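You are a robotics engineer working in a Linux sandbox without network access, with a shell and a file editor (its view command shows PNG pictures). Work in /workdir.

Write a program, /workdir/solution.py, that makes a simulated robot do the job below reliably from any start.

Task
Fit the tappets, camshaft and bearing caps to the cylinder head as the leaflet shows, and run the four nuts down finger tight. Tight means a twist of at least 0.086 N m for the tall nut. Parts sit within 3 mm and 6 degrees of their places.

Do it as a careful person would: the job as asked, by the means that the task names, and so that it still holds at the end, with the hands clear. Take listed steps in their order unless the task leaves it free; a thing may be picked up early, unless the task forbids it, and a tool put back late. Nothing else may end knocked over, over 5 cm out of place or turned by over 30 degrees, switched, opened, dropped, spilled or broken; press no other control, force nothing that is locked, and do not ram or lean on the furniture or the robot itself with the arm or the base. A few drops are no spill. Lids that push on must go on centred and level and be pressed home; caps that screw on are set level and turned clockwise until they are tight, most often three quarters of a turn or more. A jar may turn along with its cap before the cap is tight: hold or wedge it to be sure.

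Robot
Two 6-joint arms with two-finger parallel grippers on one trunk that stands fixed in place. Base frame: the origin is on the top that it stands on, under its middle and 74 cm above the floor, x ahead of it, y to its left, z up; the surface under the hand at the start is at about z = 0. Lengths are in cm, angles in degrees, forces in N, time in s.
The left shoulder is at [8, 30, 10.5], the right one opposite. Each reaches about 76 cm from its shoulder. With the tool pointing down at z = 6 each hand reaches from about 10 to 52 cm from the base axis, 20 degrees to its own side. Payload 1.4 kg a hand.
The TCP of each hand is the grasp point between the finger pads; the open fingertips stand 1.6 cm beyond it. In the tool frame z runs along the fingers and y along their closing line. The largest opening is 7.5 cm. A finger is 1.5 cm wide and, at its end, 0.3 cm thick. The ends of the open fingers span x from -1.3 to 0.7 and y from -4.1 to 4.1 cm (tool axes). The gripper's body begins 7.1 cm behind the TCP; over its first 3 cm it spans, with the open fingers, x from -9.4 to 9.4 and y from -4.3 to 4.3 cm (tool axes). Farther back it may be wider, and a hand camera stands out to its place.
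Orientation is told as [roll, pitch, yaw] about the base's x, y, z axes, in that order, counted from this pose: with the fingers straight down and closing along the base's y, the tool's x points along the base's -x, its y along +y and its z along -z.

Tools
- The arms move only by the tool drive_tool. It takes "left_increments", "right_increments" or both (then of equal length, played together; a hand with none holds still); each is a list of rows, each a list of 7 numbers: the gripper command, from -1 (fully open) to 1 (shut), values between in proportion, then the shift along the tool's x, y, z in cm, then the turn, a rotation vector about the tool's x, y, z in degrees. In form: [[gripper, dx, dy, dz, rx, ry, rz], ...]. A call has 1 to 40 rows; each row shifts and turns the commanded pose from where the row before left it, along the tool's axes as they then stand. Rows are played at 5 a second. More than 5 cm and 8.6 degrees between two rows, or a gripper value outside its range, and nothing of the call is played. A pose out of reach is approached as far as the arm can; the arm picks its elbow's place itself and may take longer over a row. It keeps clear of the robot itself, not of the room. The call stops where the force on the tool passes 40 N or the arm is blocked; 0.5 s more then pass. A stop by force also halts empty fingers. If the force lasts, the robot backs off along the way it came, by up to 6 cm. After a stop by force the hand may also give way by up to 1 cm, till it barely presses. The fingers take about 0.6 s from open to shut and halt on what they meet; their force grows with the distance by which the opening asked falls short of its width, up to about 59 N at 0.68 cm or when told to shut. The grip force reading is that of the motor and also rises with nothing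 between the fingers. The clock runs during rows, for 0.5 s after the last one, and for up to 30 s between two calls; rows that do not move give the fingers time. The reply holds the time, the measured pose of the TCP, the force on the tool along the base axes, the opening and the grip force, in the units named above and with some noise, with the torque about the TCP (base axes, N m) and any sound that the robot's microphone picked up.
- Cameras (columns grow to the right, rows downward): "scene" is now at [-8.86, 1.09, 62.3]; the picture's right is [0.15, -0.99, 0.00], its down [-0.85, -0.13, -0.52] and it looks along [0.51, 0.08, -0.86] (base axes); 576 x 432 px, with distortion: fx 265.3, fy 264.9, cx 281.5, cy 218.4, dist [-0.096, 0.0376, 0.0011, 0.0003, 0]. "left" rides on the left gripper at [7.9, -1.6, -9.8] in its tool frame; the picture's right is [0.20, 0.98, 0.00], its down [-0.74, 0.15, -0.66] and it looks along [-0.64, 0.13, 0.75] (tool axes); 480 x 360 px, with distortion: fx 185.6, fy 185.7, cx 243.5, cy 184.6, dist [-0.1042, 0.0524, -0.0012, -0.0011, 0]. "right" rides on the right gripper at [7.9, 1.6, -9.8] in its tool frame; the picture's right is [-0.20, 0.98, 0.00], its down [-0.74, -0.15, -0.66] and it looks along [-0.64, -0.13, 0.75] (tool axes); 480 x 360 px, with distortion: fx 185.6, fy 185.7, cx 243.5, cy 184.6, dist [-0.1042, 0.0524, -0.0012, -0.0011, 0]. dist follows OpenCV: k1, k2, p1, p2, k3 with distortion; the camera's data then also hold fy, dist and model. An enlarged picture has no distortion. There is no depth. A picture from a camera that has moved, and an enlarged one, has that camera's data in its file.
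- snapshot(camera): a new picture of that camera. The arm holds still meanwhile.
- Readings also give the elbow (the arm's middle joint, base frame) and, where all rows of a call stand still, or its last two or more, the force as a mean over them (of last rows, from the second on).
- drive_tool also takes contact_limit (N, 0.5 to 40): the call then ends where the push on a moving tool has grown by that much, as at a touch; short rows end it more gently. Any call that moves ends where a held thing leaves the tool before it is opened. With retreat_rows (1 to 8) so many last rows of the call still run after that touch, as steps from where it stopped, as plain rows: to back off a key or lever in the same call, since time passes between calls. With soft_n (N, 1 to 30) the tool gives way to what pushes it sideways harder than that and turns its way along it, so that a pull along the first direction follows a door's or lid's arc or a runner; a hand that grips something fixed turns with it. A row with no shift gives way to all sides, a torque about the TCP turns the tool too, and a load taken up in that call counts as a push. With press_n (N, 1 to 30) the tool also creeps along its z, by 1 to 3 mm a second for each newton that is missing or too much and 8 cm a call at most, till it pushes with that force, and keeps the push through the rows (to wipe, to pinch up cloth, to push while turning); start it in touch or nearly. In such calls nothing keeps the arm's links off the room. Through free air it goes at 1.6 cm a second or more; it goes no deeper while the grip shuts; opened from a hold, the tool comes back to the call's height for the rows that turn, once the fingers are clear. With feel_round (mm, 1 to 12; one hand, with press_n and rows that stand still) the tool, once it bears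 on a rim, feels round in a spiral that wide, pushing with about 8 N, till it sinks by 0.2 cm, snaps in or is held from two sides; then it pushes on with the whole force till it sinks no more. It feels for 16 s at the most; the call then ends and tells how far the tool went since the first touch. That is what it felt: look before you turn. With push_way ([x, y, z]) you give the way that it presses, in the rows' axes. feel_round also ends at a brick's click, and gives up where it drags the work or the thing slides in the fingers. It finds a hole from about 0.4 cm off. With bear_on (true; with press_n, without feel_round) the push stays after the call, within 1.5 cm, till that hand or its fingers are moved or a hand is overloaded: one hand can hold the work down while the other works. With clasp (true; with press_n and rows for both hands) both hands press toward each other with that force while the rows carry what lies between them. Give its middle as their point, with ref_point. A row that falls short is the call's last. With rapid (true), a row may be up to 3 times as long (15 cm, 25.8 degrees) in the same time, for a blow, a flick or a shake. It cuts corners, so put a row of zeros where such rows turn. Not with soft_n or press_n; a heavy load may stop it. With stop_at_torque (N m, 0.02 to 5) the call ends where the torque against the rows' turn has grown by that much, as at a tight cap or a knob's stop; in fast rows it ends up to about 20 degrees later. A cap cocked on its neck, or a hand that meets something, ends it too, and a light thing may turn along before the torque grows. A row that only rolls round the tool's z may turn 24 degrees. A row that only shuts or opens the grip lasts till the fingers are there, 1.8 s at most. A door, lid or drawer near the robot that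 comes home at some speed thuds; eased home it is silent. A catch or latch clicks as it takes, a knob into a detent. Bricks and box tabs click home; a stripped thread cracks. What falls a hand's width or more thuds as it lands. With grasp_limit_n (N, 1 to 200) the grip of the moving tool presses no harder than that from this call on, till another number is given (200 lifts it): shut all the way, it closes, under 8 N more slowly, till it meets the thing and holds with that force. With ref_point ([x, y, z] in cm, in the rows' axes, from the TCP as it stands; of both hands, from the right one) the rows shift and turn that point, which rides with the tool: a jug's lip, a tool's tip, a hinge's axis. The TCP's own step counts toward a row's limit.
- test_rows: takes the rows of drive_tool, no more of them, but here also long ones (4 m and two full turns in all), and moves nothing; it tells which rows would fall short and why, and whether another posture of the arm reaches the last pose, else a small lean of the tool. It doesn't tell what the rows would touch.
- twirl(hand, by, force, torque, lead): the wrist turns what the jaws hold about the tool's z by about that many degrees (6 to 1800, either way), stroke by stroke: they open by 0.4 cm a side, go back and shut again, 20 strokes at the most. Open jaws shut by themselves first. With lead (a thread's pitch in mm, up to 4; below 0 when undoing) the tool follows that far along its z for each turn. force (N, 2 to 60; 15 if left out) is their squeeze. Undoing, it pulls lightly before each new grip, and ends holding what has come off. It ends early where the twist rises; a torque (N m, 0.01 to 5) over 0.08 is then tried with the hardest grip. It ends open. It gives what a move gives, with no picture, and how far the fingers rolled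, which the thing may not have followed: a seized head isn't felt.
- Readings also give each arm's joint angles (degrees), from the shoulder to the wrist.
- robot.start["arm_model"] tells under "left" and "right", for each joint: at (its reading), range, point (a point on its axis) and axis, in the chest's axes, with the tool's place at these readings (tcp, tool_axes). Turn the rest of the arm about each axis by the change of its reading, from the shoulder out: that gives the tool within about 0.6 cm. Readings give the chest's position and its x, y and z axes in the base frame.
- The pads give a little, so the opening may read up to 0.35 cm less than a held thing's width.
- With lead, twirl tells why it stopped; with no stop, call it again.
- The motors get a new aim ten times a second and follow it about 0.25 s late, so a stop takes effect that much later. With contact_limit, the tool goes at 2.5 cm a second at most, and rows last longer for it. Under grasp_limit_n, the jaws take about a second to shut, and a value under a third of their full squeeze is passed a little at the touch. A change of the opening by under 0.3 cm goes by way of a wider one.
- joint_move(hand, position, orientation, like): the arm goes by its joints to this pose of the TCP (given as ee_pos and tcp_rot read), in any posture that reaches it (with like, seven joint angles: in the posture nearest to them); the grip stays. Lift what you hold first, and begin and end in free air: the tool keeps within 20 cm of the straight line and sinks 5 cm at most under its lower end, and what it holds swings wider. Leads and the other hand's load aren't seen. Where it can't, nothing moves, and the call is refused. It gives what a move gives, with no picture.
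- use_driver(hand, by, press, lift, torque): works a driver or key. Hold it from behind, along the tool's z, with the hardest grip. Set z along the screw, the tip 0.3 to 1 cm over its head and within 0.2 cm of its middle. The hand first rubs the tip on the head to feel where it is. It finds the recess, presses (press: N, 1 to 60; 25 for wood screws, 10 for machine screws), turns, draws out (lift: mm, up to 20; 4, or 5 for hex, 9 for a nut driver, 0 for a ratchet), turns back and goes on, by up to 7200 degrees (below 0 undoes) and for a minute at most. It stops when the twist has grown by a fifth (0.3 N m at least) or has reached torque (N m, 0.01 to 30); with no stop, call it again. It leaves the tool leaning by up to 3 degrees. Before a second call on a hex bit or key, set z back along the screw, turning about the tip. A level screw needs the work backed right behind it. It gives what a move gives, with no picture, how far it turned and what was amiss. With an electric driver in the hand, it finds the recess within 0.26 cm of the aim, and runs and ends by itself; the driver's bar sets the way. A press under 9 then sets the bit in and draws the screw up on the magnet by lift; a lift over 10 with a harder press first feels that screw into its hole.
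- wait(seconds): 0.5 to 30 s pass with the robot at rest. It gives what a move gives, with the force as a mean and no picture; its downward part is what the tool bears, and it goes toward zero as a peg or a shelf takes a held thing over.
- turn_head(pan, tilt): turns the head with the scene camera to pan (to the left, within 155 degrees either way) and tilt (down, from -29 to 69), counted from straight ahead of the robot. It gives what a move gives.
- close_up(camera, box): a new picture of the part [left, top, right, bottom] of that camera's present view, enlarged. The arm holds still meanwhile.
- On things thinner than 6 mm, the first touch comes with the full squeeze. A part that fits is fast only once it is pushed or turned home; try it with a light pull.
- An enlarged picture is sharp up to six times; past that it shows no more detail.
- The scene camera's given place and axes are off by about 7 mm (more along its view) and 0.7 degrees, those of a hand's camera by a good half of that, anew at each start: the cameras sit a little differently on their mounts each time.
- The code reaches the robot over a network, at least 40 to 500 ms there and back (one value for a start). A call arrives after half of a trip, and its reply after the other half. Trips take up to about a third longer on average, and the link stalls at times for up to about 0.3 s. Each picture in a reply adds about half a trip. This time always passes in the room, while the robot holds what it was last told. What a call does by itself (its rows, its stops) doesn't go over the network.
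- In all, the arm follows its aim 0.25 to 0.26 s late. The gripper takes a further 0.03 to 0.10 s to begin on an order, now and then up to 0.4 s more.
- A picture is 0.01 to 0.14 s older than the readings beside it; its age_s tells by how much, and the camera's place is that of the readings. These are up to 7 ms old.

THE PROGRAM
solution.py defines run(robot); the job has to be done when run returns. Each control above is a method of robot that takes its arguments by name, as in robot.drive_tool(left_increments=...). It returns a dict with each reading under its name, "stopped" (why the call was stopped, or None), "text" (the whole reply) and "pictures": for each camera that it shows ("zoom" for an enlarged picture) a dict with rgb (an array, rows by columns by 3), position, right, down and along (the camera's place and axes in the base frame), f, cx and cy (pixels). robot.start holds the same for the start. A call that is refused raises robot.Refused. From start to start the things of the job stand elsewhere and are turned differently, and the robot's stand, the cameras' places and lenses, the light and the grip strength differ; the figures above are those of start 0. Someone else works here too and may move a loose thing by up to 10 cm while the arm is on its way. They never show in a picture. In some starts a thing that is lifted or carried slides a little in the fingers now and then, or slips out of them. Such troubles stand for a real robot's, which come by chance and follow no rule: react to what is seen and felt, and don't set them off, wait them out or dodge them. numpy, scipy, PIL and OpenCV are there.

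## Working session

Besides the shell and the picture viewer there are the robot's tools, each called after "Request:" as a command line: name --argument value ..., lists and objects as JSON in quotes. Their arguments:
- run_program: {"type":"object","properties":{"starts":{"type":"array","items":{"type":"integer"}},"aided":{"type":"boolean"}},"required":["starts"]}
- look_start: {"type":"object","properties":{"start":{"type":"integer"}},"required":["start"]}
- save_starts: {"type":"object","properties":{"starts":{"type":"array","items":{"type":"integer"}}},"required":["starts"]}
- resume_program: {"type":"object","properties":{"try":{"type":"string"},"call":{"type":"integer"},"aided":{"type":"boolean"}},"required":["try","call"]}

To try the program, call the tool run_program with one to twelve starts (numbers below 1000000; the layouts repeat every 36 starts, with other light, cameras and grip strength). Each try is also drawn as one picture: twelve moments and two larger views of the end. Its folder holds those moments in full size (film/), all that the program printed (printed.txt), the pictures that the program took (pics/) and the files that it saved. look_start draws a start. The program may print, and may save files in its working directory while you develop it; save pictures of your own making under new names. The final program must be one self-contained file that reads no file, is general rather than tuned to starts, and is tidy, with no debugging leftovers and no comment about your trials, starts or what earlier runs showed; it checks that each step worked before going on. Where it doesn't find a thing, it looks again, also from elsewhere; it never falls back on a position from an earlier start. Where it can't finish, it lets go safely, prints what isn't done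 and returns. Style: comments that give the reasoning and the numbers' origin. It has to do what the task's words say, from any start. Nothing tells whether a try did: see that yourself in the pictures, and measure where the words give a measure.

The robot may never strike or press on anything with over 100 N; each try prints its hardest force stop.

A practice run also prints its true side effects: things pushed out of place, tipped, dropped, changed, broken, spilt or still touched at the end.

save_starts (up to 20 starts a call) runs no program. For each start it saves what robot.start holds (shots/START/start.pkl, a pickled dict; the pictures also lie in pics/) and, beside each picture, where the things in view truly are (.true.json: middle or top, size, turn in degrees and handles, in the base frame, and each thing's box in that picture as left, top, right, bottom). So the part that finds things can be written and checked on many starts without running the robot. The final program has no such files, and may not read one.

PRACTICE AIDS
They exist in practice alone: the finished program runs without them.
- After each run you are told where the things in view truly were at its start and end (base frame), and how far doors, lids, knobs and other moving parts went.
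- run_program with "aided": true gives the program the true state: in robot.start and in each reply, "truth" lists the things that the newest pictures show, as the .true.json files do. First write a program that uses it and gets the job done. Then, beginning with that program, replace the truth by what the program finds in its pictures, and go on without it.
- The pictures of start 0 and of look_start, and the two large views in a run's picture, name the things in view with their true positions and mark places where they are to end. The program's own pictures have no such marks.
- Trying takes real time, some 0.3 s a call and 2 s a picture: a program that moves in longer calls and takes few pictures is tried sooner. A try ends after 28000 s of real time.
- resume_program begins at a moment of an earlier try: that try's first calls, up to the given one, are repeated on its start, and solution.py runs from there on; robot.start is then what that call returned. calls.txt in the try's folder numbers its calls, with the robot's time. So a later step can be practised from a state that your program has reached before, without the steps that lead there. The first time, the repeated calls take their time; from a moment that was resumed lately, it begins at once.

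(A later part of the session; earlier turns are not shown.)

```bash
cd /workdir && cat src/i_plan.py src/j_job.py
```

```text
# ---------------------------------------------------------------- planning which hand takes what where

RISE = 4.0  # a hand comes down onto a part and leaves it straight, over this height
MOVE = 3.0  # the cost of setting a part down and taking it up again, against 0.2 to 1.5 for an awkward posture
WIDE, NARROW = 1.6, 0.8  # by how much the fingers open beyond a part: with room to spare, and without


def reach_costs(arm, tools):
    """What tool poses cost by how near the joints come to their limits; endless where the arm can't get.

    Near full stretch the joints' friction moves the tool the most, so that costs too, and so does a low hand.
    """
    q = arm.posture(np.array([tools, up(tools, RISE), drawn_back(tools, RISE)]))
    room = arm.chain.room(q).min(0)
    stretch = np.clip(70 - q[0, ..., 2], 0, None) / 50
    low = np.clip(np.degrees(np.arccos(np.clip(-tools[..., 2, 2], -1, 1))) - 30, 0, None) / 20
    return np.where(room > 2, 3 / np.maximum(room, 2) + np.abs(q[0, ..., 5]) / 150 + stretch + low, np.inf)


def room_costs(arm, tools, opening, solids, slack=0.0):
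    """What tool poses cost by how near the hand comes to other things on its way down and up."""
    costs, slanting = np.zeros(len(tools)), np.abs(tools[:, 2, 1]) > 0.05
    for way, height in [(up, 0), *itertools.product((up, drawn_back), (RISE / 4, RISE / 2, RISE))]:
        for some in np.array_split(np.flatnonzero((costs < np.inf) & (slanting | (way is up))), 1 + len(tools) // 300):
            if len(some):
                gaps = arm.gaps(arm.posture(way(tools[some], height)), solids, opening, tips=0.8) + slack
                costs[some] = np.maximum(costs[some], np.where(gaps > 0.1, 0.15 / np.clip(gaps, 0.1, 1), np.inf))
    return costs


class Move:
    """An arm takes a part with the tool at `grasp` in the part's axes, which is about `hold` in those axes after
    their `turn`. It is brought to `end`, which is goal number `goal` or, if that is None, a stop on the way."""

    def __init__(self, cost, arm, grasp, turn, hold, opening, end, goal):
        self.cost, self.arm, self.grasp, self.turn, self.hold = cost, arm, grasp, turn, hold
        self.opening, self.end, self.goal = opening, end, goal


class Planner(Finder):
    """Chooses holds, and stops on the mat where one hold or one arm can't do the whole way."""

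    def __init__(self, robot):
        super().__init__(robot)
        self.setbacks = 0  # of the step in hand; each makes the choice more random, so that it doesn't repeat itself

    def slots(self, part, count, lies):
        """Random free spots on the mat that the pole's camera sees: the part's poses there, and which lie each has."""
        model, n, rng = part.model, 6 * count, self.rng
        spots, kinds = rng.uniform((8, -45, 0), (50, 45, 0), (n, 3)), rng.integers(len(lies), size=n)
        slots = np.array([lying(model, lies[kind], rng.uniform(0, 360), spot) for spot, kind in zip(spots, kinds)])
        balls = balls_of(model, 1.5)[:, :3] @ slots[:, :3, :3].transpose(0, 2, 1) + slots[:, None, :3, 3]
        solids = self.fixtures() + [s for other in self.parts if other is not part for s in other.solids()]
        solids += [s for arm in self.arms.values() for s in arm.solids(parked(arm))]
        free = (clearance(balls, 0.0, solids, -9) > 2.5) & (self.mat.distance(balls).max(1) < -8)
        free &= in_sight(self.eyes["scene"].where()[:3, 3], spots + Z, solids)
        return slots[free][:count], kinds[free][:count]

    def allowances(self, part):
        """For ever tighter spots: skews, which are poses a little off the part's own, for it gives way as the
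        fingers close on it; and a slack (cm), for the soft arm lets a finger brush past what is next to the part."""
        if part.model is self.camshaft:  # it only rolls, but may be held by less of the fingertips
            skews = [up(part.pose, rise) @ pose(R=about(Y, roll)) for rise in (0, 0.2, 0.4) for roll in (0, 5)]
        else:
            turns = self.rng.uniform(-1, 1, (30, 3)) * np.radians([13, 13, 4 if part.model is self.cap else 18])
            skews = [pose(part.middle + self.rng.uniform(0, 0.3) * Z, turn(t)) @ pose(-part.middle) @ part.pose for t in turns]
        return [([], 0.0), (skews, 0.0), (skews, 0.3)]

    def allowed(self, arm, tool, opening):
        """Close to the robot's own feet, ask it whether it would go there, and a little nearer still."""
        feet = np.array([np.zeros(3)] + [other.chain.base for other in self.arms.values()]) - tool[:3, 3]
        toward = feet[np.linalg.norm(feet, axis=1).argmin()]
        if np.linalg.norm(toward) > 24:
            return True
        nearer = pose(0.3 * unit(toward)) @ tool
        q = arm.posture(np.array([drawn_back(tool, RISE), nearer, up(nearer, RISE)]))
        return np.isfinite(q).all() and arm.route(q[0], self.obstacles(arm), 1.5, opening, q[1:]) is not None

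    def plan(self, part, grips, goals, slots=(), skews=(), slack=0.0, extra=0.0):
        """The first move of the cheapest way to any goal, or None; `extra` is what each goal costs in itself.

        Reach is quickly reckoned for all stations; room is slow to check, so only for those on the best way so far.
        """
        arms = list(self.arms.values())
        stations = np.array([part.pose, *skews, *goals, *slots])[:, None] @ grips.turns
        first = 1 + len(skews)
        tools = stations[:, None] @ grips.holds[:, None]
        costs = np.array([reach_costs(arm, tools) for arm in arms]) + grips.efforts[:, None] / 2  # arm, station, hold, turn
        costs += self.rng.uniform(0, 0.5 * self.setbacks, costs.shape)
        costs[:, 1:first] += 0.5
        solids = [self.obstacles(arm, part) for arm in arms]
        openings = [grips.width + (NARROW if self.on_head(T) or (skews and i < first) else WIDE)
                    for i, T in enumerate(stations[:, 0])]
        ends = np.full(len(stations), np.inf)
        ends[first:first + len(goals)] = extra
        checked = set()
        while True:
            best, value = costs.min(-1), ends
            for _ in range(4):
                arrivals = (best + value[:, None])[:, first:]
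                ways = best + arrivals.min(1)[:, None] + MOVE
                value = np.where(ends < np.inf, ends, ways.min((0, 2)))
            moves, here = [], value[:first].argmin()
            cost = value[here]
            if cost == np.inf:
                return None
            while ends[here] == np.inf:
                a, hold = np.unravel_index(ways[:, here].argmin(), ways[:, here].shape)
                moves.append((a, hold, here, first + arrivals[a, :, hold].argmin()))
                here = moves[-1][3]
            new = {(a, station) for a, _, *both in moves for station in both} - checked
            if not new:
                a, hold, i, j = moves[0]
                start, end = ((k, hold, costs[a, k, hold].argmin()) for k in (i, j))
                barred = [at for at in (start, end) if not self.allowed(arms[a], tools[at], openings[at[0]])]
                if not barred:
                    return Move(cost, arms[a], inv(part.pose) @ tools[start], grips.turns[start[2]], grips.holds[hold],
                                openings[i], stations[j, end[2]], j - first if ends[j] < np.inf else None)
                costs[a][barred[0]] = np.inf
            for a, i in new:
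                near = np.isfinite(costs[a, i])
                costs[a, i, near] += room_costs(arms[a], tools[i, near], openings[i], solids[a], slack * (i < first))
            checked |= new

    def upright(self, part):
        return part.model is self.camshaft or angle_between(part.pose[:3, 2], Z) < 25

    def plan_with_stops(self, part, goal):
        for skews, slack in self.allowances(part):
            count = (200 if part.model is self.camshaft else 40) * (2 if skews else 1)
            move = self.plan(part, part.model.grips, [goal], self.slots(part, count, part.model.waits)[0], skews, slack)
            if move:
                return move
        return None

    def plan_righting(self, part):
        """A move toward standing a toppled part on the mat, and how it will lie after that move."""
        for allowance, (grips, ends, waits) in itertools.product(self.allowances(part), part.model.righting(part.pose)):
            goals, kinds = self.slots(part, 120, [release for release, _ in ends])
            tilts = np.array([angle_between(release[2, :3] * np.sign(release[2] @ lie[2]), lie[2, :3]) for release, lie in ends])
            move = self.plan(part, grips, goals, self.slots(part, 50, waits)[0], *allowance, tilts[kinds] / 15)
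            if move and move.goal is None:
                return move, move.end
            if move:
                release, lie = ends[kinds[move.goal]]
                yaw = yaw_of((goals[move.goal] @ inv(release))[:3, 0])
                return move, lying(part.model, lie, yaw, apply(move.end, part.model.middle))
        return None, None


# ---------------------------------------------------------------- handling the parts

class Place:
    """Where a part belongs, in the head's axes. It begins to go in at `entry` above that, and is let go at `drop`."""

    def __init__(self, name, model, point, entry, drop=0.0):
        self.name, self.model, self.seat, self.entry, self.drop = name, model, pose(point), entry, drop


NUT_SEAT = 11.8  # the top of a seated cap
NUT_SET = STUD_TOP - 0.4  # a nut slides this far onto its stud before the thread takes
PITCH = 0.125
# Where to try next when a part does not go in: the bores and holes catch from about 1.5 mm off.
PROBES = np.r_[[(0, 0, 0)] * 2, ring_points((0, 0, 0), 0.15, 6)]


class Handler(Planner):
    """Picks parts up, fits them and sets them down, checking each by sight."""

    def lose(self, part, why=""):
        """Give up on where a part is, so that it is looked for. A nut on its thread can't have gone anywhere."""
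        if part.threaded:
            return Trouble(why)
        if part.handled:
            self.lost.add(part.model)
        if part.arm:
            part.arm.load, part.arm.weight = None, 0.0
        else:
            self.doubted.append(part)
        self.parts.remove(part)
        return Trouble(why)

    def sight(self, arm, part, prior, *rounds):
        """Correct a part's pose by a close-up from a hand's camera, and tell whether it showed there.

        Each round is a reach in cm and the turns of the part to try; a later one is for when the match is poor.
        """
        view = self.eyes[arm.side].zoom(corners_of(part.solids()), rounds[-1][0] + 0.2, 0.6)
        screens = self.screens(view, part)
        model = plain(part.model) if part.arm or part.askew or self.on_head(part.pose) else part.model
        fit = other = Fit(inv(view.pose) @ part.pose)
        for reach, turns in rounds:
            if fit.score < 0.75:
                guesses = [part.pose @ T for T in turns]
                fit = best_of([fit, self.fit_part(view, model, guesses, reach, screens, prior, any_roll=reach > 1)])
        self.shown(view, model, fit, screens, "held" if part.arm else "", part.pose)  # dev
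        unsure = model.flip is not None and part.sure < 0.25
        if unsure:
            A = adjoint(model.flip)
            other = self.fit_part(view, model, [view.pose @ fit.T @ model.flip], 0.5, screens, A.T @ prior @ A)
            self.shown(view, model, other, screens, "flipped %.2f" % (part.sure + fit.merit - other.merit))  # dev
        # A bright tappet mirrors what is round it, so it may match less well than the other parts do.
        if best_of([fit, other]).merit < (0.45 if part.model is self.large else 0.5):
            return False
        part.sure += unsure * (fit.merit - other.merit)
        T = view.pose @ (other if part.sure < 0 else fit).T
        if part.arm:
            self.carry(arm, part, inv(arm.tool()) @ T)
        else:
            part.rests = T
        if part.sure < 0:
            part.sure = -part.sure
            raise Trouble(f"the {model.name} is the other way up")
        return True

    def locate(self, arm, part, reach):
        """Find a resting part anew, for someone may have moved it."""
        yaws = (0, -20, 20) if reach > 0.7 and part.model is self.nut and self.upright(part) else (0,)
        tilt = 3 if part.askew or self.on_head(part.pose) else 0.7
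        prior = prior_at(part.pose, (1, 1, 0.3), (tilt, tilt, 6), part.model.middle)
        if not self.sight(arm, part, prior, (reach, [flat_pose(0, 0, 0, yaw) for yaw in yaws])):
            raise self.lose(part, f"a {part.model.name} is not where it should be")

    def check_hold(self, arm, part):
        """See how the part sits in the fingers. It can only slide and pivot between them."""
        if arm.opening < 1.0:
            raise self.lose(part, f"the {part.model.name} slipped out of the fingers")
        pads = inv(part.held) @ pose(0.7 * Z)
        pivots = [pads @ pose(R=about(Y, angle)) @ inv(pads) for angle in (0, -10, 10, -20, 20, -35, 35)]
        prior = prior_at(part.held, (0.4, 0.1, 0.4), (1.5, 5, 1.5), pads[:3, 3])
        if not self.sight(arm, part, prior, (0.5, pivots[:1]), (0.9, pivots)):
            raise Trouble(f"the {part.model.name} does not show in the fingers")

    def carry(self, arm, part, held):
        part.arm, part.held, part.place, part.askew, part.handled = arm, held, None, False, True
        arm.load = balls_of(part.model, 0.8)
        arm.load[:, :3] = apply(held, arm.load[:, :3])
        arm.weight, arm.weight_at = Camshaft.weight * (part.model is self.camshaft), apply(held, Camshaft.weight_at)

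    def pick(self, part, move):
        arm, grasp, model = move.arm, move.grasp, part.model
        arm.grip(move.opening, 2, grasp_limit_n=200)
        arm.travel(arm.posture(drawn_back(part.pose @ grasp, RISE)), self.obstacles(arm))
        for height, reach in ((1.5, 2.0), (0.0, 0.6)):
            self.locate(arm, part, reach)
            q = arm.posture(part.pose @ grasp)
            if arm.chain.room(q) < 0.5 or arm.gaps(q, self.obstacles(arm, part), tips=0.8) < -0.45:
                raise Trouble(f"no room for the hand at the {model.name}")
            target = drawn_back(part.pose @ grasp, height)
            if arm.straight(target) or np.linalg.norm((arm.tool() - target)[:3, 3]) > 0.9:
                raise Trouble(f"the hand met something at the {model.name}")
        if arm.tool()[2, 3] > target[2, 3] + 0.35:
            arm.lower(target)
        self.say(arm, "down", part.pose @ grasp)  # dev
        arm.grip(0, 5)
        self.say(arm, "shut", part.pose @ grasp)  # dev
        if not 0.5 < move.opening - arm.opening < WIDE + 0.5 or arm.opening < 1.0:
            raise Trouble(f"the fingers did not get the {model.name}")
        # The closing fingers have squared the part up and centred it; a nut may have been caught by its corners.
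        held = inv(arm.tool()) @ part.pose @ move.turn
        middle = apply(held, move.hold[:3, 3])
        held = pose(middle * [1, 0, 1], turn(np.cross(held[:3, :3] @ move.hold[:3, 1], Y))) @ pose(-middle) @ held
        self.carry(arm, part, held @ flat_pose(0, 0, 0, 30 * (model is self.nut and arm.opening > 1.78)))
        arm.straight(up(arm.tool(), RISE - 0.5))
        self.say(arm, "lifted")  # dev
        self.check_hold(arm, part)

    def let_go(self, arm, part):
        """Open and draw back: straight up on the head, and out from under the part on the mat."""
        part.rests, part.arm, arm.load = part.pose, None, None
        arm.unload()
        arm.grip(arm.opening + NARROW, 3)
        back = nudge(arm.tool(), [0, 0, -2.2, 0, 0, 0])
        if not self.on_head(part.pose) and np.isfinite(reach_costs(arm, back)) and arm.gaps(arm.posture(back), self.obstacles(arm, part)) > 0.5:
            arm.straight(back, 0.5)
            arm.straight(up(arm.tool(), 1.5))
        else:
            arm.straight(drawn_back(arm.tool(), RISE - 1))

    def hold_costs(self, arm, part, ends):
        """What it costs to bring the part, as it is really held, to each of the poses."""
        tools = np.asarray(ends) @ inv(part.held)
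        costs = reach_costs(arm, tools)
        near = np.isfinite(costs)
        costs[near] += room_costs(arm, tools[near], arm.opening + NARROW, self.obstacles(arm), 0.3)
        return costs

    def set_down(self, arm, part, wish=None, outcome=None):
        """Put the held part on the mat at the wished pose, from which it falls to the outcome; else on a near spot."""
        if wish is None or self.hold_costs(arm, part, [wish])[0] == np.inf:
            lies = part.model.waits if part.model is self.camshaft else [lie for lie, _ in part.model.lies]
            ends, kinds = self.slots(part, 200, lies)
            ends = ends[:, None] @ part.model.grips.turns
            costs = self.hold_costs(arm, part, ends) + np.linalg.norm(ends[..., :3, 3] - part.pose[:3, 3], axis=-1) / 20
            costs += MOVE * kinds[:, None] * (part.model is not self.camshaft)
            if costs.min() == np.inf:
                raise Trouble(f"no spot to put the {part.model.name} down")
            wish, outcome = ends[np.unravel_index(costs.argmin(), costs.shape)], None
        arm.travel(arm.posture(up(wish @ inv(part.held), RISE - 1)), self.obstacles(arm))
        self.check_hold(arm, part)
        arm.straight(up(wish @ inv(part.held), 0.9))
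        arm.lower(up(wish @ inv(part.held), -0.1))
        self.say(arm, "set down", wish @ inv(part.held))  # dev
        self.let_go(arm, part)
        part.rests = wish if outcome is None else outcome
        self.locate(arm, part, 2.0)

    def lay_down(self, arm, part):
        """The last resort: let the held part down onto whatever is under it."""
        tools = np.array([up(arm.tool(), -fall) for fall in np.arange(0, 40, 0.2)])
        q = arm.posture(tools)
        q = q[np.logical_and.accumulate(arm.chain.room(q) > 0.5)]
        free = np.logical_and.accumulate(arm.gaps(q, self.obstacles(arm), load=arm.load) > 0)
        arm.straight(tools[max(free.sum() - 1, 0)])
        self.let_go(arm, part)
        self.lose(part)

    def head_near(self, arm, T):
        """The head as this hand's camera sees it round a pose: what is left of the arm's errors cancels in it."""
        head = self.sight_head(arm, apply(self.head, T[:3, 3]))
        return self.head if head is None else head  # where fitted parts hide it, the calibration has to do

    def insert(self, arm, part, place, seat):
        """Bring the held part to its seat (head's axes). It goes in freely or not at all, so it is never forced."""
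        arm.travel(arm.posture(up(self.head @ seat @ inv(part.held), place.entry + 2)), self.obstacles(arm), 1.2)
        for probe in PROBES:
            self.check_hold(arm, part)
            if self.hold_costs(arm, part, [up(self.head @ seat, place.drop + 0.4)])[0] == np.inf:
                raise Trouble(f"the {part.model.name} has shifted too far in the fingers")
            arm.straight(up(self.head_near(arm, seat) @ seat @ inv(part.held), place.entry + 0.7))
            tool = pose(probe) @ self.head_near(arm, seat) @ seat @ inv(part.held)
            arm.land(up(tool, place.entry + 0.4), tries=4)
            self.say(arm, "hover", up(tool, place.entry + 0.4))  # dev
            short = arm.lower(up(tool, place.entry - 0.7))
            self.say(arm, "peck", up(tool, place.entry))  # dev
            if short < 0.42:
                break
            arm.push(up(tool, -1.0), up(tool, 1.8))
        else:
            raise Trouble(f"the {part.model.name} does not go in")
        depth = -0.15
        if place.drop:  # the fingers must stay clear of the bore's rim, so a tappet slides the last bit by itself
            heights = np.arange(0, place.entry, 0.05)
            depth = heights[np.argmax(arm.gaps(arm.posture(np.array([up(tool, h) for h in heights])), self.obstacles(arm)) > 0.15)]
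        arm.lower(up(tool, depth))
        self.say(arm, "seat", up(tool, depth))  # dev
        self.let_go(arm, part)
        part.rests = self.head @ seat

    def seen_on_head(self, arm, part, place):
        """A part's pose in the head's axes, both seen from one posture; and the head as that arm has it."""
        head = self.head_near(arm, place.seat)
        part.rests = head @ inv(self.head) @ part.rests
        self.locate(arm, part, 0.8)
        seen = inv(head) @ part.rests
        # One camera tells distance only to about 3 mm, so within that the part is taken to be over its place.
        ray = unit(seen[:3, 3] - apply(inv(head), self.eyes[arm.side].where()[:3, 3]))
        along = (place.seat - seen)[:2, 3] @ ray[:2] / (ray[:2] @ ray[:2] + 0.1)
        seen = pose(np.clip(along, -0.3, 0.3) * ray) @ seen
        part.rests = self.head @ seen
        return seen, head

    def check_seat(self, arm, part, place):
        """The part counts as fitted if it is seen well within the task's 3 mm and 6 degrees."""
        seen, _ = self.seen_on_head(arm, part, place)
        turns = part.model.grips.turns
        off = min((gap(place.seat @ turn, seen) for turn in turns), key=lambda d: np.linalg.norm(d[3:]))
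        off[5] *= len(turns) <= 2  # tappets and nuts may be turned any way
        self.note("   seat off", off[:3], np.degrees(off[3:]), truth=part)  # dev
        if np.linalg.norm(off[:3]) > 0.25 or np.linalg.norm(off[3:]) > np.radians(4.5):
            raise Trouble(f"the {part.model.name} does not sit in its place")
        part.place = place

    def bring(self, part, move, place=None, outcome=None):
        """Make a move. It ends in the place if there is one and the real hold allows it, otherwise on the mat."""
        self.note("move", part.model.name, move.arm.side, move.cost, part.pose[:3, 3], place.name if place else move.end[:3, 3], "lean", angle_between(move.hold[:3, 2], -Z), move.arm.posture(part.pose @ move.grasp).round(), move.arm.posture(move.end @ move.hold).round())  # dev
        self.pick(part, move)
        if place:
            seats = place.seat @ part.model.grips.turns
            costs = self.hold_costs(move.arm, part, up(self.head @ seats, place.drop + 0.4))
            if costs.min() < np.inf:
                self.insert(move.arm, part, place, seats[costs.argmin()])
                self.check_seat(move.arm, part, place)
                return
        self.set_down(move.arm, part, None if place else move.end, outcome)
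```

```bash
cd /workdir && cat src/e_arm.py src/k_nuts.py
```

```text
# ---------------------------------------------------------------- the arm: its bulk and its motion

class Trouble(Exception):
    """A step did not work out; whoever catches it looks again and tries anew."""


def finger_balls():
    """Balls (x, y, z, radius) that fill one finger, y counted from its inner face."""
    balls, z = [], FINGER_TIP - 0.15
    while z > FINGER[-1, 0]:
        back, thick = (np.interp(-z, -FINGER[:, 0], FINGER[:, i]) for i in (1, 2))
        r, step = thick / 2, max(0.4, 0.55 * thick)
        xs = np.linspace(back + r, FINGER_FRONT - r, 2 + int((FINGER_FRONT - back - thick) / step))
        balls += [(x, r, z, r) for x in xs]
        z -= step
    return np.array(balls)


FINGER_BALLS = finger_balls()
# The gripper's plate and motor, and the camera on its stalk, from the robot's description.
HAND_BALLS = np.array([(x, y, -8.7, 2.0) for x in (-7.6, -5.3, -3, -0.7) for y in (-2.6, 0, 2.6)]
                      + [(-4.4, 0, z, 3.4) for z in (-11.5, -14, -16.6)]
                      + [(x, 0, -12, 1.8) for x in (0.5, 3, 5.5)])
CAMERA_RADIUS, LINK_RADIUS = 2.4, 3.8


def balls_of(model, step=0.45):
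    """Points (x, y, z, 0) spread over the edges of a model's solids."""
    points = []
    for solid in model.solids:
        for face in ConvexHull(solid.corners).simplices:
            for a, b in itertools.combinations(solid.corners[face], 2):
                points += list(np.linspace(a, b, 2 + int(np.linalg.norm(b - a) / step)))
    points = np.array(points)
    points = points[np.unique(np.floor(points / step), axis=0, return_index=True)[1]]
    return np.c_[points, np.zeros(len(points))]


def clearance(centres, radii, solids, floor=0.0, enough=3.0):
    """For each row of balls the least gap to the solids and the level `floor`, counted up to `enough`."""
    flat = centres.reshape(-1, 3)
    gaps = np.minimum(centres[..., 2] - radii - floor, enough).ravel()
    radii = np.broadcast_to(radii, centres.shape[:-1]).ravel()
    rise = flat[:, 2] - radii - enough
    order = np.argsort(rise)
    for solid in solids:
        low, high = solid.corners.min(0), solid.corners.max(0)
        near = order[:np.searchsorted(rise, high[2], sorter=order)]
        for axis in (1, 0):
            near = near[np.abs(flat[near, axis] - (low[axis] + high[axis]) / 2)
                        < (high[axis] - low[axis]) / 2 + radii[near] + enough]
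        if len(near):
            outside = np.linalg.norm(np.maximum(np.maximum(low - flat[near], flat[near] - high), 0), axis=1)
            inside = solid.distance(flat[near])
            gaps[near] = np.minimum(gaps[near], np.where(outside > 0, np.maximum(outside, inside), inside) - radii[near])
    return gaps.reshape(centres.shape[:-1]).min(-1)


def way_of(corners):
    """Postures from corner to corner, without the first, at most 1.5 cm apart at the hand."""
    return np.concatenate([np.linspace(a, b, 2 + int(np.abs((b - a) * LEVERS).sum() / 1.5))[1:]
                           for a, b in zip(corners, corners[1:])])


def apart(q, other):
    """Roughly by how many cm postures differ from another."""
    return np.linalg.norm((q - other) * LEVERS, axis=-1)


def drawn_back(T, distance):
    """Tool poses moved as nearly upward as they can be without a finger brushing what lies between the two."""
    way = unit(Z - T[..., 2:3, 1] * T[..., :3, 1])
    return poses(T[..., :3, 3] + distance * way, T[..., :3, :3])


LEVERS = np.radians([40, 35, 30, 22, 17, 10])  # cm that the hand's far parts move for a degree of each joint
FRICTION = np.array([0.22, 0.62, 0.5, 0.3, 0.38, 0.35])  # degrees by which each joint trails its command
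PLAY = np.array([0.135, 0, 0, 0, 0.035, 0.04])  # degrees by which a link trails its motor; weight holds the others
STIFFNESS = np.array([80, 80, 80, 10, 10, 10]) * 100 * np.pi / 180  # N cm for a degree off the command
WIDEST = 7.5


class Arm:
    """One arm. Postures are in motor degrees; tool poses are true ones, as far as the calibration knows."""

    def __init__(self, robot, side):
        self.robot, self.side = robot, side
        self.chain = Chain(robot.start, side)
        self.q = self.first_q = self.chain.solve(read_pose(robot.start, side))
        self.play = np.zeros(6)
        self.note(robot.start)
        self.aim = self.q.copy()  # the commanded posture, which the robot keeps but does not tell
        self.asked, self.left_over = WIDEST, np.eye(4)
        self.told_mount = inv(read_pose(robot.start, side)) @ View(robot.start["pictures"][side]).read
        self.mount = self.told_mount
        self.errors = np.zeros(13)  # six joint offsets, the give of four joints under the hand's weight, a shift
        self.load = None  # the balls of a held thing, in the tool's axes
        self.weight, self.weight_at = 0.0, np.zeros(3)

    def note_pose(self, T):
        q = self.chain.solve(T)
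        self.q, self.play = q, np.clip(self.play - (q - self.q), -PLAY, PLAY)

    def note(self, reply):
        self.note_pose(read_pose(reply, self.side))
        self.opening = reply[self.side + "_opening"]
        self.force = np.array(reply[self.side + "_contact_force"])
        self.moment = np.array(reply[self.side + "_moment"])

    def bent(self, q, errors=None):
        """The true joint angles at motor angles q."""
        errors = self.errors if errors is None else errors
        joints, R = self.chain.frame(q)
        hand = joints[..., 3, :] + 6 * R[..., 2]
        hinge = spin(2, q[..., 0])[..., 1]
        axes = np.stack([hinge, hinge, hinge, (R @ spin(2, -q[..., 5]))[..., 0]], -2)
        levers = (np.cross(hand[..., None, :] - joints, -Z) * axes).sum(-1)
        true = q + errors[:6]
        true[..., 1:5] += errors[6:10] * levers
        return true

    def tool(self, q=None, errors=None):
        errors = self.errors if errors is None else errors
        return pose(errors[10:]) @ self.chain.tool(self.bent(self.q + self.play if q is None else q, errors))

    def posture(self, T):
        q = true = self.chain.solve(pose(-self.errors[10:]) @ T)
        for _ in range(2):
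            q = true - (self.bent(q) - q)
        return q

    def balls(self, q, opening, load=None):
        """Centres (postures x balls x 3) and radii of the balls that fill the hand, and centres along the arm."""
        fingers = [FINGER_BALLS * [1, s, 1, 1] + [0, s * opening / 2, 0, 0] for s in (-1, 1)]
        own = np.concatenate(fingers + [HAND_BALLS, [np.r_[self.mount[:3, 3], CAMERA_RADIUS]]]
                             + ([] if load is None else [load]))
        joints, R = self.chain.frame(self.bent(np.atleast_2d(q)))
        joints += self.errors[10:]
        hand = joints[:, 3:] + (own[:, :3] + self.chain.reach) @ R.transpose(0, 2, 1)
        links = [np.linspace(joints[:, i], joints[:, i + 1], n, axis=1) for i, n in ((0, 6), (1, 7), (2, 2))]
        return hand, own[:, 3], np.concatenate(links, 1)

    def gaps(self, q, solids, opening=None, load=None, tips=0.0):
        """For each posture the least gap to the solids and the mat, and from the hand to its own arm.

        The fingertips and the load are credited with `tips` cm above the mat, where they are meant to come near it.
        """
        hand, radii, links = self.balls(q, self.opening if opening is None else opening, load)
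        floor = np.where(radii < 0.4, -tips, 0.0)
        own = [self.chain.base + z * Z for z in (2, 6, 10)]
        own = np.concatenate([np.broadcast_to(own, (len(links), 3, 3)), links[:, :5]], 1)
        from_own = np.linalg.norm(hand[:, ::2, None] - own[:, None], axis=-1).min(-1) - radii[::2]
        return np.minimum.reduce([clearance(hand, radii, solids, floor), clearance(links[:, 2:], LINK_RADIUS, solids),
                                  from_own.min(-1) - LINK_RADIUS - 2.5])

    def solids(self, q=None):
        """This arm as others have to see it."""
        q = self.q if q is None else q
        joints = self.chain.frame(self.bent(q))[0] + self.errors[10:]
        T = self.tool(q)
        links = [drum(a - 4 * unit(b - a), b + 4 * unit(b - a), 4.8, 8) for a, b in zip(joints, joints[1:])]
        hand = [box((-9.4, 1), (-6.5, 6.5), (-19, -5)), drum(self.mount[:3, 3] + X, (0, 0, -12), 2.6, 8)]
        foot = drum(self.chain.base, self.chain.base + 13 * Z, 5.5, 8)
        return [foot] + links + moved(hand + Fingers(self.opening).screens, T)

    def give(self, q, force, point=(0, 0, 0)):
        """Degrees by which the command must lead q for a point of the tool to bear with that force (N)."""
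        arm = self.chain.tool(q)[:3, :3] @ np.asarray(point, float)
        return self.chain.jacobian(q).T @ np.r_[force, np.cross(arm, force)] / STIFFNESS

    def command(self, q):
        """The command that holds the arm at q with its load."""
        return q + self.give(q, self.weight * Z, self.weight_at) if self.weight else q

    def rows(self, postures, openings):
        """The rows through postures, and what their rounding leaves over. The robot counts in hundredths, and
        rows add up, so each row makes good the rounding of the one before."""
        tools, scale = self.chain.tool(np.array(postures)), np.r_[1, 1, 1, np.degrees([1, 1, 1])]
        T, rows = tools[0] @ self.left_over, []
        for target, opening in zip(tools[1:], openings):
            row = (gap(T, target) * scale).round(2)
            T = nudge(T, row / scale)
            rows.append([float(1 - 2 * opening / WIDEST), *row.tolist()])
        return rows, inv(tools[-1]) @ T

    def barred(self, aims, opening):
        """The first posture on a way at which the robot's own guard against touching itself would halt, or None."""
        path = np.r_[[self.aim], way_of([self.aim, *aims])]
        path = path[np.linspace(0, len(path) - 1, min(len(path), 41)).round().astype(int)]
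        reply = self.robot.test_rows(**{self.side + "_increments": self.rows(path, [opening] * len(path))[0]})
        short = re.search(r"row (\d+)", reply["text"])
        return path[int(short[1])] if short else None

    def drive(self, aims, openings=None, step=3.0, **options):
        """Play commanded postures, in rows of at most `step` cm. Tells whether the robot stopped early."""
        path, asked = [self.aim], []
        for i, aim in enumerate(aims):
            aim = np.clip(aim, self.chain.limits[:, 0] + 0.2, self.chain.limits[:, 1] - 0.2)
            self.asked = self.asked if openings is None else openings[i]
            for n in itertools.count(1):
                part = np.linspace(path[-1], aim, n + 1)
                T = self.chain.tool(part)
                d = np.array([gap(a, b) for a, b in zip(T, T[1:])])
                if np.linalg.norm(d[:, :3], axis=1).max() < step and np.linalg.norm(d[:, 3:], axis=1).max() < np.radians(8.4):
                    break
            path += list(part[1:])
            asked += [self.asked] * n
        rows, self.left_over = self.rows(path, asked)
        for first in range(0, len(rows), 40):
            chunk = rows[first:first + 40]
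            reply = self.robot.drive_tool(**{self.side + "_increments": chunk}, **options)
            self.note(reply)
            self.aim = path[first + len(chunk)]
            if reply["stopped"] or "out of reach" in reply["text"]:
                slipped = self.load is not None and "left the tool" in reply["text"]
                self.weight *= not slipped
                self.aim = self.command(self.q)  # after a stop the command lies about where the tool is
                if slipped:
                    raise Trouble("a part slipped out of the fingers")
                return True
        return False

    def aims_for(self, postures):
        """The commands for a move along postures: each joint's leads by its friction, so that it arrives."""
        aims, before = [], self.q + self.play
        lead = np.clip(self.aim - self.command(before), -FRICTION, FRICTION)
        for q in postures:
            moves = np.abs(q - before) > 0.12
            lead = np.where(moves, (FRICTION + PLAY) * np.sign(q - before), 0.7 * lead)
            aims.append(self.command(q) + lead)
            before = np.where(moves, q, before)
        return aims

    def glide(self, postures, step=3.0, **options):
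        return self.drive(self.aims_for(postures), step=step, **options)

    def straight(self, T, step=1.5, **options):
        """Move the tool in a straight line to T."""
        start = self.tool()
        d = gap(start, T)
        n = 1 + int(max(np.linalg.norm(d[:3]) / step, np.degrees(np.linalg.norm(d[3:])) / 6))
        postures = self.posture(np.array([nudge(start, d * (i + 1) / n) for i in range(n)]))
        if np.isnan(postures).any():
            raise Trouble("a straight move leaves the arm's reach")
        return self.glide(postures, step=2 * step, **options)

    def settle(self, T, tolerance=0.06, tries=4):
        """Come to rest at T in free air. A dying shake frees each joint from its friction."""
        q = self.posture(T)
        if np.isnan(q).any():
            raise Trouble("a pose is out of the arm's reach")
        for _ in range(tries):
            rest = self.command(q)
            self.drive([rest + (-1) ** i * FRICTION * (2 - 0.17 * i) for i in range(8)] + [rest])
            # The arm now stands at its command, so a difference is an error in what we hold the command to be.
            off, self.play = self.q - q, np.zeros(6)
            self.aim = self.aim + np.where(np.abs(off) > FRICTION, 0.9, 0.4) * off
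            miss = self.tool()[:3, 3] - T[:3, 3]
            if np.linalg.norm(miss * [1, 1, 0.4]) < tolerance:
                break

    def land(self, T, tolerance=0.06, tries=5):
        """Come down onto T. The joints stop short by their friction, but by the same each time that they come
        from the same side: so back off and come again, with the miss taken off."""
        q = self.posture(T)
        back = self.posture(up(T, 0.7)) - q
        if np.isnan(back).any():
            raise Trouble("a pose is out of the arm's reach")
        back = np.where(back < 0, -1, 1) * np.maximum(np.abs(back), 0.5)
        lead = -np.sign(back) * (FRICTION + PLAY)
        for _ in range(tries):
            rest = self.command(q)
            self.drive([rest + back - lead] * 2 + [rest + back / 2 + lead, rest + lead, rest + lead])
            lead -= 0.5 * (self.q + self.play - q)
            if np.linalg.norm((self.tool() - T)[:3, 3] * [1, 1, 0.15]) < tolerance:
                break

    def push(self, start, end, step=0.4, **options):
        """Go on as far as from one tool pose to the other, the command keeping its present lead."""
        d = gap(start, end)
        n = 1 + int(max(np.linalg.norm(d[:3]) / step, np.degrees(np.linalg.norm(d[3:])) / 6))
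        postures = self.posture(np.array([nudge(start, d * i / n) for i in range(n + 1)]))
        if np.isnan(postures).any():
            raise Trouble("a straight move leaves the arm's reach")
        return self.drive(self.aim + postures[1:] - postures[0], **options)

    def lower(self, T):
        """Push down to the height of T. Where friction or a rim holds the tool back, the command goes on by up to
        7 mm, which is about 6 N. Tells how far above T the tool has stayed."""
        for most in (np.inf, 0.35, 0.35):
            above = self.tool()[2, 3] - T[2, 3]
            if above > 0.15:
                self.push(up(T, above), up(T, above - min(above, most)), 0.3)
        return self.tool()[2, 3] - T[2, 3]

    def grip(self, opening, rows=4, **options):
        self.drive([self.aim] * rows, [opening] * rows, **options)

    def unload(self):
        """Leave the load's weight to what it rests on, or the hand would spring up as it opens."""
        if self.weight:
            bearing = self.command(self.q) - self.q
            self.weight = 0.0
            self.drive(np.linspace(self.aim, self.aim - bearing, 5))

    def route(self, goal, solids, margin=1.5, opening=None, onward=()):
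        """Corner postures of a free way to the goal, or None. Near its ends it may be as tight as they are.

        The robot's guard has to allow it, and the postures `onward` too; where it halts one way, no other is tried.
        """
        start, rng, halts = self.q, np.random.default_rng(0), []
        ends = self.gaps(np.array([start, goal]), solids, opening, self.load)

        def free(corners):
            q, whole = way_of([start, *corners]), way_of([start, *corners, *onward])
            if any(apart(whole, halt).min() < min(2, apart(start, halt) / 2) for halt in halts):
                return False
            far = [np.abs((q - end) * LEVERS).sum(1) for end in (start, goal)]
            need = np.minimum(margin, np.minimum(ends[0] + 0.1 * far[0], ends[1] + 0.1 * far[1]) - 0.25)
            if any((self.gaps(q[i::3], solids, opening, self.load) < need[i::3]).any() for i in range(min(3, len(q)))):
                return False
            halt = self.barred(self.aims_for([*corners, *onward]), self.asked if opening is None else opening)
            if halt is not None:
                halts.append(halt)
            return halt is None

        if free([goal]):
            return [goal]
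        # Detours: two postures along the way, raised at the shoulder and otherwise varied.
        for spread in (0.5, 1.0, 2.0):
            share = np.sort(rng.choice([0, 0, 0.3, 0.5, 0.7, 1, 1], (150, 2)), axis=1)[..., None]
            change = rng.normal(0, spread, (150, 1, 6)) * [3, 6, 10, 12, 6, 12] - [0, 12 * spread, 0, 0, 0, 0]
            vias = start + share * (goal - start) + change + rng.normal(0, 3 * spread, (150, 2, 6))
            vias = np.clip(vias, self.chain.limits[:, 0] + 4, self.chain.limits[:, 1] - 4)
            vias = vias[self.gaps(vias.reshape(-1, 6), solids, opening, self.load).reshape(-1, 2).min(1) > margin]
            ways = [[a, b, goal] for a, b in vias]
            for way in sorted(ways, key=lambda way: apart(np.array(way), [start, *way[:-1]]).sum()):
                if len(halts) < 20 and free(way):
                    return way
        return None

    def travel(self, goal, solids, margin=1.5, step=3.5):
        way = None if np.isnan(goal).any() else self.route(goal, solids, margin)
        if way is None:
            raise Trouble(f"no free way for the {self.side} arm")
        if self.glide(way, step):
            raise Trouble(f"the {self.side} arm was stopped on its way")


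# ---------------------------------------------------------------- running the nuts down

# The squeeze is the torque limit: a hexagon cams the fingers apart at no less than the squeeze times its side,
# 15 N x 0.98 cm = 0.147 N m, and with the pads' friction at about 0.22 N m. The task asks for 0.086 N m.
NUT_GRIP = 15.0
NUT_OPEN = 2.6  # clears the corners, 1.96 cm apart, as the fingers swing back


class Fitter(Handler):
    """Runs the nuts down. The wrist can't point straight down this high, so the leaning hand swings round the stud."""

    def choose_stroke(self, nut, spans):
        """The arm, the tool's pose on the nut at a stroke's start, and which of the spans (degrees) it has room for."""
        best = (np.inf,)
        holds = up(self.nut.grips.holds, 0.1)
        tools = yaws(15)[None] @ holds[:, None]
        low = up(nut.pose, NUT_SEAT - nut.pose[2, 3])
        for arm in self.arms.values():
            costs = np.maximum(reach_costs(arm, nut.pose @ tools), reach_costs(arm, low @ tools))
            near = np.isfinite(costs)
            if near.any():
                solids = self.obstacles(arm, nut, parked(self.other(arm)))
                costs[near] += room_costs(arm, low @ tools[near], NUT_OPEN, solids)
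            costs += self.nut.grips.efforts[:, None] + self.rng.uniform(0, 0.5 * self.setbacks, costs.shape)
            costs += 0.5 * (np.abs(arm.q - parked(arm)).max() < 3)  # the hand that is out anyway goes first
            for span in spans:
                worst = np.max([np.roll(costs, k, 1) for k in range(span // 15 + 1)], axis=0)[:, ::4] + 240 / span
                hold, start = np.unravel_index(worst.argmin(), worst.shape)
                if worst.min() < best[0]:
                    best = (worst.min(), arm, tools[hold, 4 * start], span)
        if best[0] == np.inf:
            raise Trouble("no hand has room to turn a nut")
        self.note("stroke", best[0], best[1].side, best[3], best[1].posture(nut.pose @ best[2]))  # dev
        return best[1:]

    def follow_nut(self, arm, nut):
        """Look at a nut on its stud, and give its pose as this arm has it."""
        seen, head = self.seen_on_head(arm, nut, nut.place)
        self.note("   nut", seen[:3, 3] - nut.place.seat[:3, 3], yaw_of(seen[:3, 0]), angle_between(seen[:3, 2], Z), truth=nut)  # dev
        if np.linalg.norm((seen - nut.place.seat)[:2, 3]) > 0.3 or angle_between(seen[:3, 2], Z) > 8:
            nut.place = nut.place if nut.threaded else None
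            raise Trouble("a nut does not sit on its stud")
        seen = flat_pose(*nut.place.seat[:2, 3], seen[2, 3], yaw_of(seen[:3, 0]))
        nut.rests = self.head @ seen
        return head @ seen

    def reach_nut(self, arm, nut, grasp):
        """Bring the open fingers round the nut, and give its pose as this arm has it."""
        self.park(self.other(arm))
        arm.grip(Nut.across + WIDE, 2)
        arm.travel(arm.posture(up(nut.pose @ grasp, 2.5)), self.obstacles(arm), 1.2)
        T = self.follow_nut(arm, nut)
        arm.straight(up(T @ grasp, 1.2))
        arm.land(T @ grasp, 0.1, 3)
        if np.linalg.norm((arm.tool() - T @ grasp)[:3, 3]) > 0.5:
            raise Trouble("the hand met something at a nut")
        return T

    def swing(self, arm, T, grasp, start, end, pitch=0.0, **options):
        """Swing the hand round the nut at T, between two angles that count clockwise."""
        angles = np.linspace(start, end, 2 + abs(end - start) // 8)[1:]
        tools = np.array([T @ flat_pose(0, 0, -pitch * angle / 360, -angle) @ grasp for angle in angles])
        return arm.glide(arm.posture(tools), **options)

    def leave_nut(self, arm, nut):
        arm.grip(NUT_OPEN, 2)
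        arm.straight(up(arm.tool(), 2.5))
        self.follow_nut(arm, nut)

    def run_down(self, nut):
        """Turn the nut stroke by stroke until the twist rises, with a look at it after every second turn."""
        arm, grasp, span = self.choose_stroke(nut, (120, 60))
        T = self.reach_nut(arm, nut, grasp)
        while not nut.snug:
            before = nut.pose[2, 3]
            for _ in range(720 // span):
                arm.grip(0, 4, grasp_limit_n=NUT_GRIP)
                self.say(arm, "grip", T @ grasp)  # dev
                nut.snug = self.swing(arm, T, grasp, 0, span, PITCH, stop_at_torque=0.15) or arm.opening > Nut.across + 0.06
                if nut.snug:
                    self.say(arm, "snug")  # dev
                    break
                arm.grip(NUT_OPEN, 2)
                T, nut.rests = (up(at, -PITCH * span / 360) for at in (T, nut.rests))
                self.swing(arm, T, grasp, span, 0)
            else:
                T = self.follow_nut(arm, nut)
                nut.threaded |= nut.pose[2, 3] < NUT_SET - PITCH
                if nut.pose[2, 3] > before - PITCH / 2:
                    nut.place = nut.place if nut.threaded else None  # where the thread has not taken, it is set on anew
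                    raise Trouble("a nut does not run down")
        self.leave_nut(arm, nut)

    def tighten(self, nut):
        """A last short stroke. The nut is tight if it forces the fingers apart, stays behind them and is seen to be down."""
        arm, grasp, _ = self.choose_stroke(nut, (30,))
        T = self.reach_nut(arm, nut, grasp)
        arm.grip(0, 5, grasp_limit_n=NUT_GRIP)
        before, opening = nut.pose, arm.opening
        self.swing(arm, T, grasp, 0, 22)
        forced = arm.opening - opening
        self.say(arm, "proved %.2f" % forced)  # dev
        self.leave_nut(arm, nut)
        turned = wrap(yaw_of(before[:3, 0]) - yaw_of(nut.pose[:3, 0]), 60)
        self.note("   turned", turned)  # dev
        if forced < 0.05 or turned > 16:
            nut.snug = turned < 20 and nut.pose[2, 3] < NUT_SEAT + 0.2
            raise Trouble("a nut still turns")
        if nut.pose[2, 3] > NUT_SEAT + 0.2:
            raise Trouble("a nut is stiff before it is down")
        nut.tight = True
```

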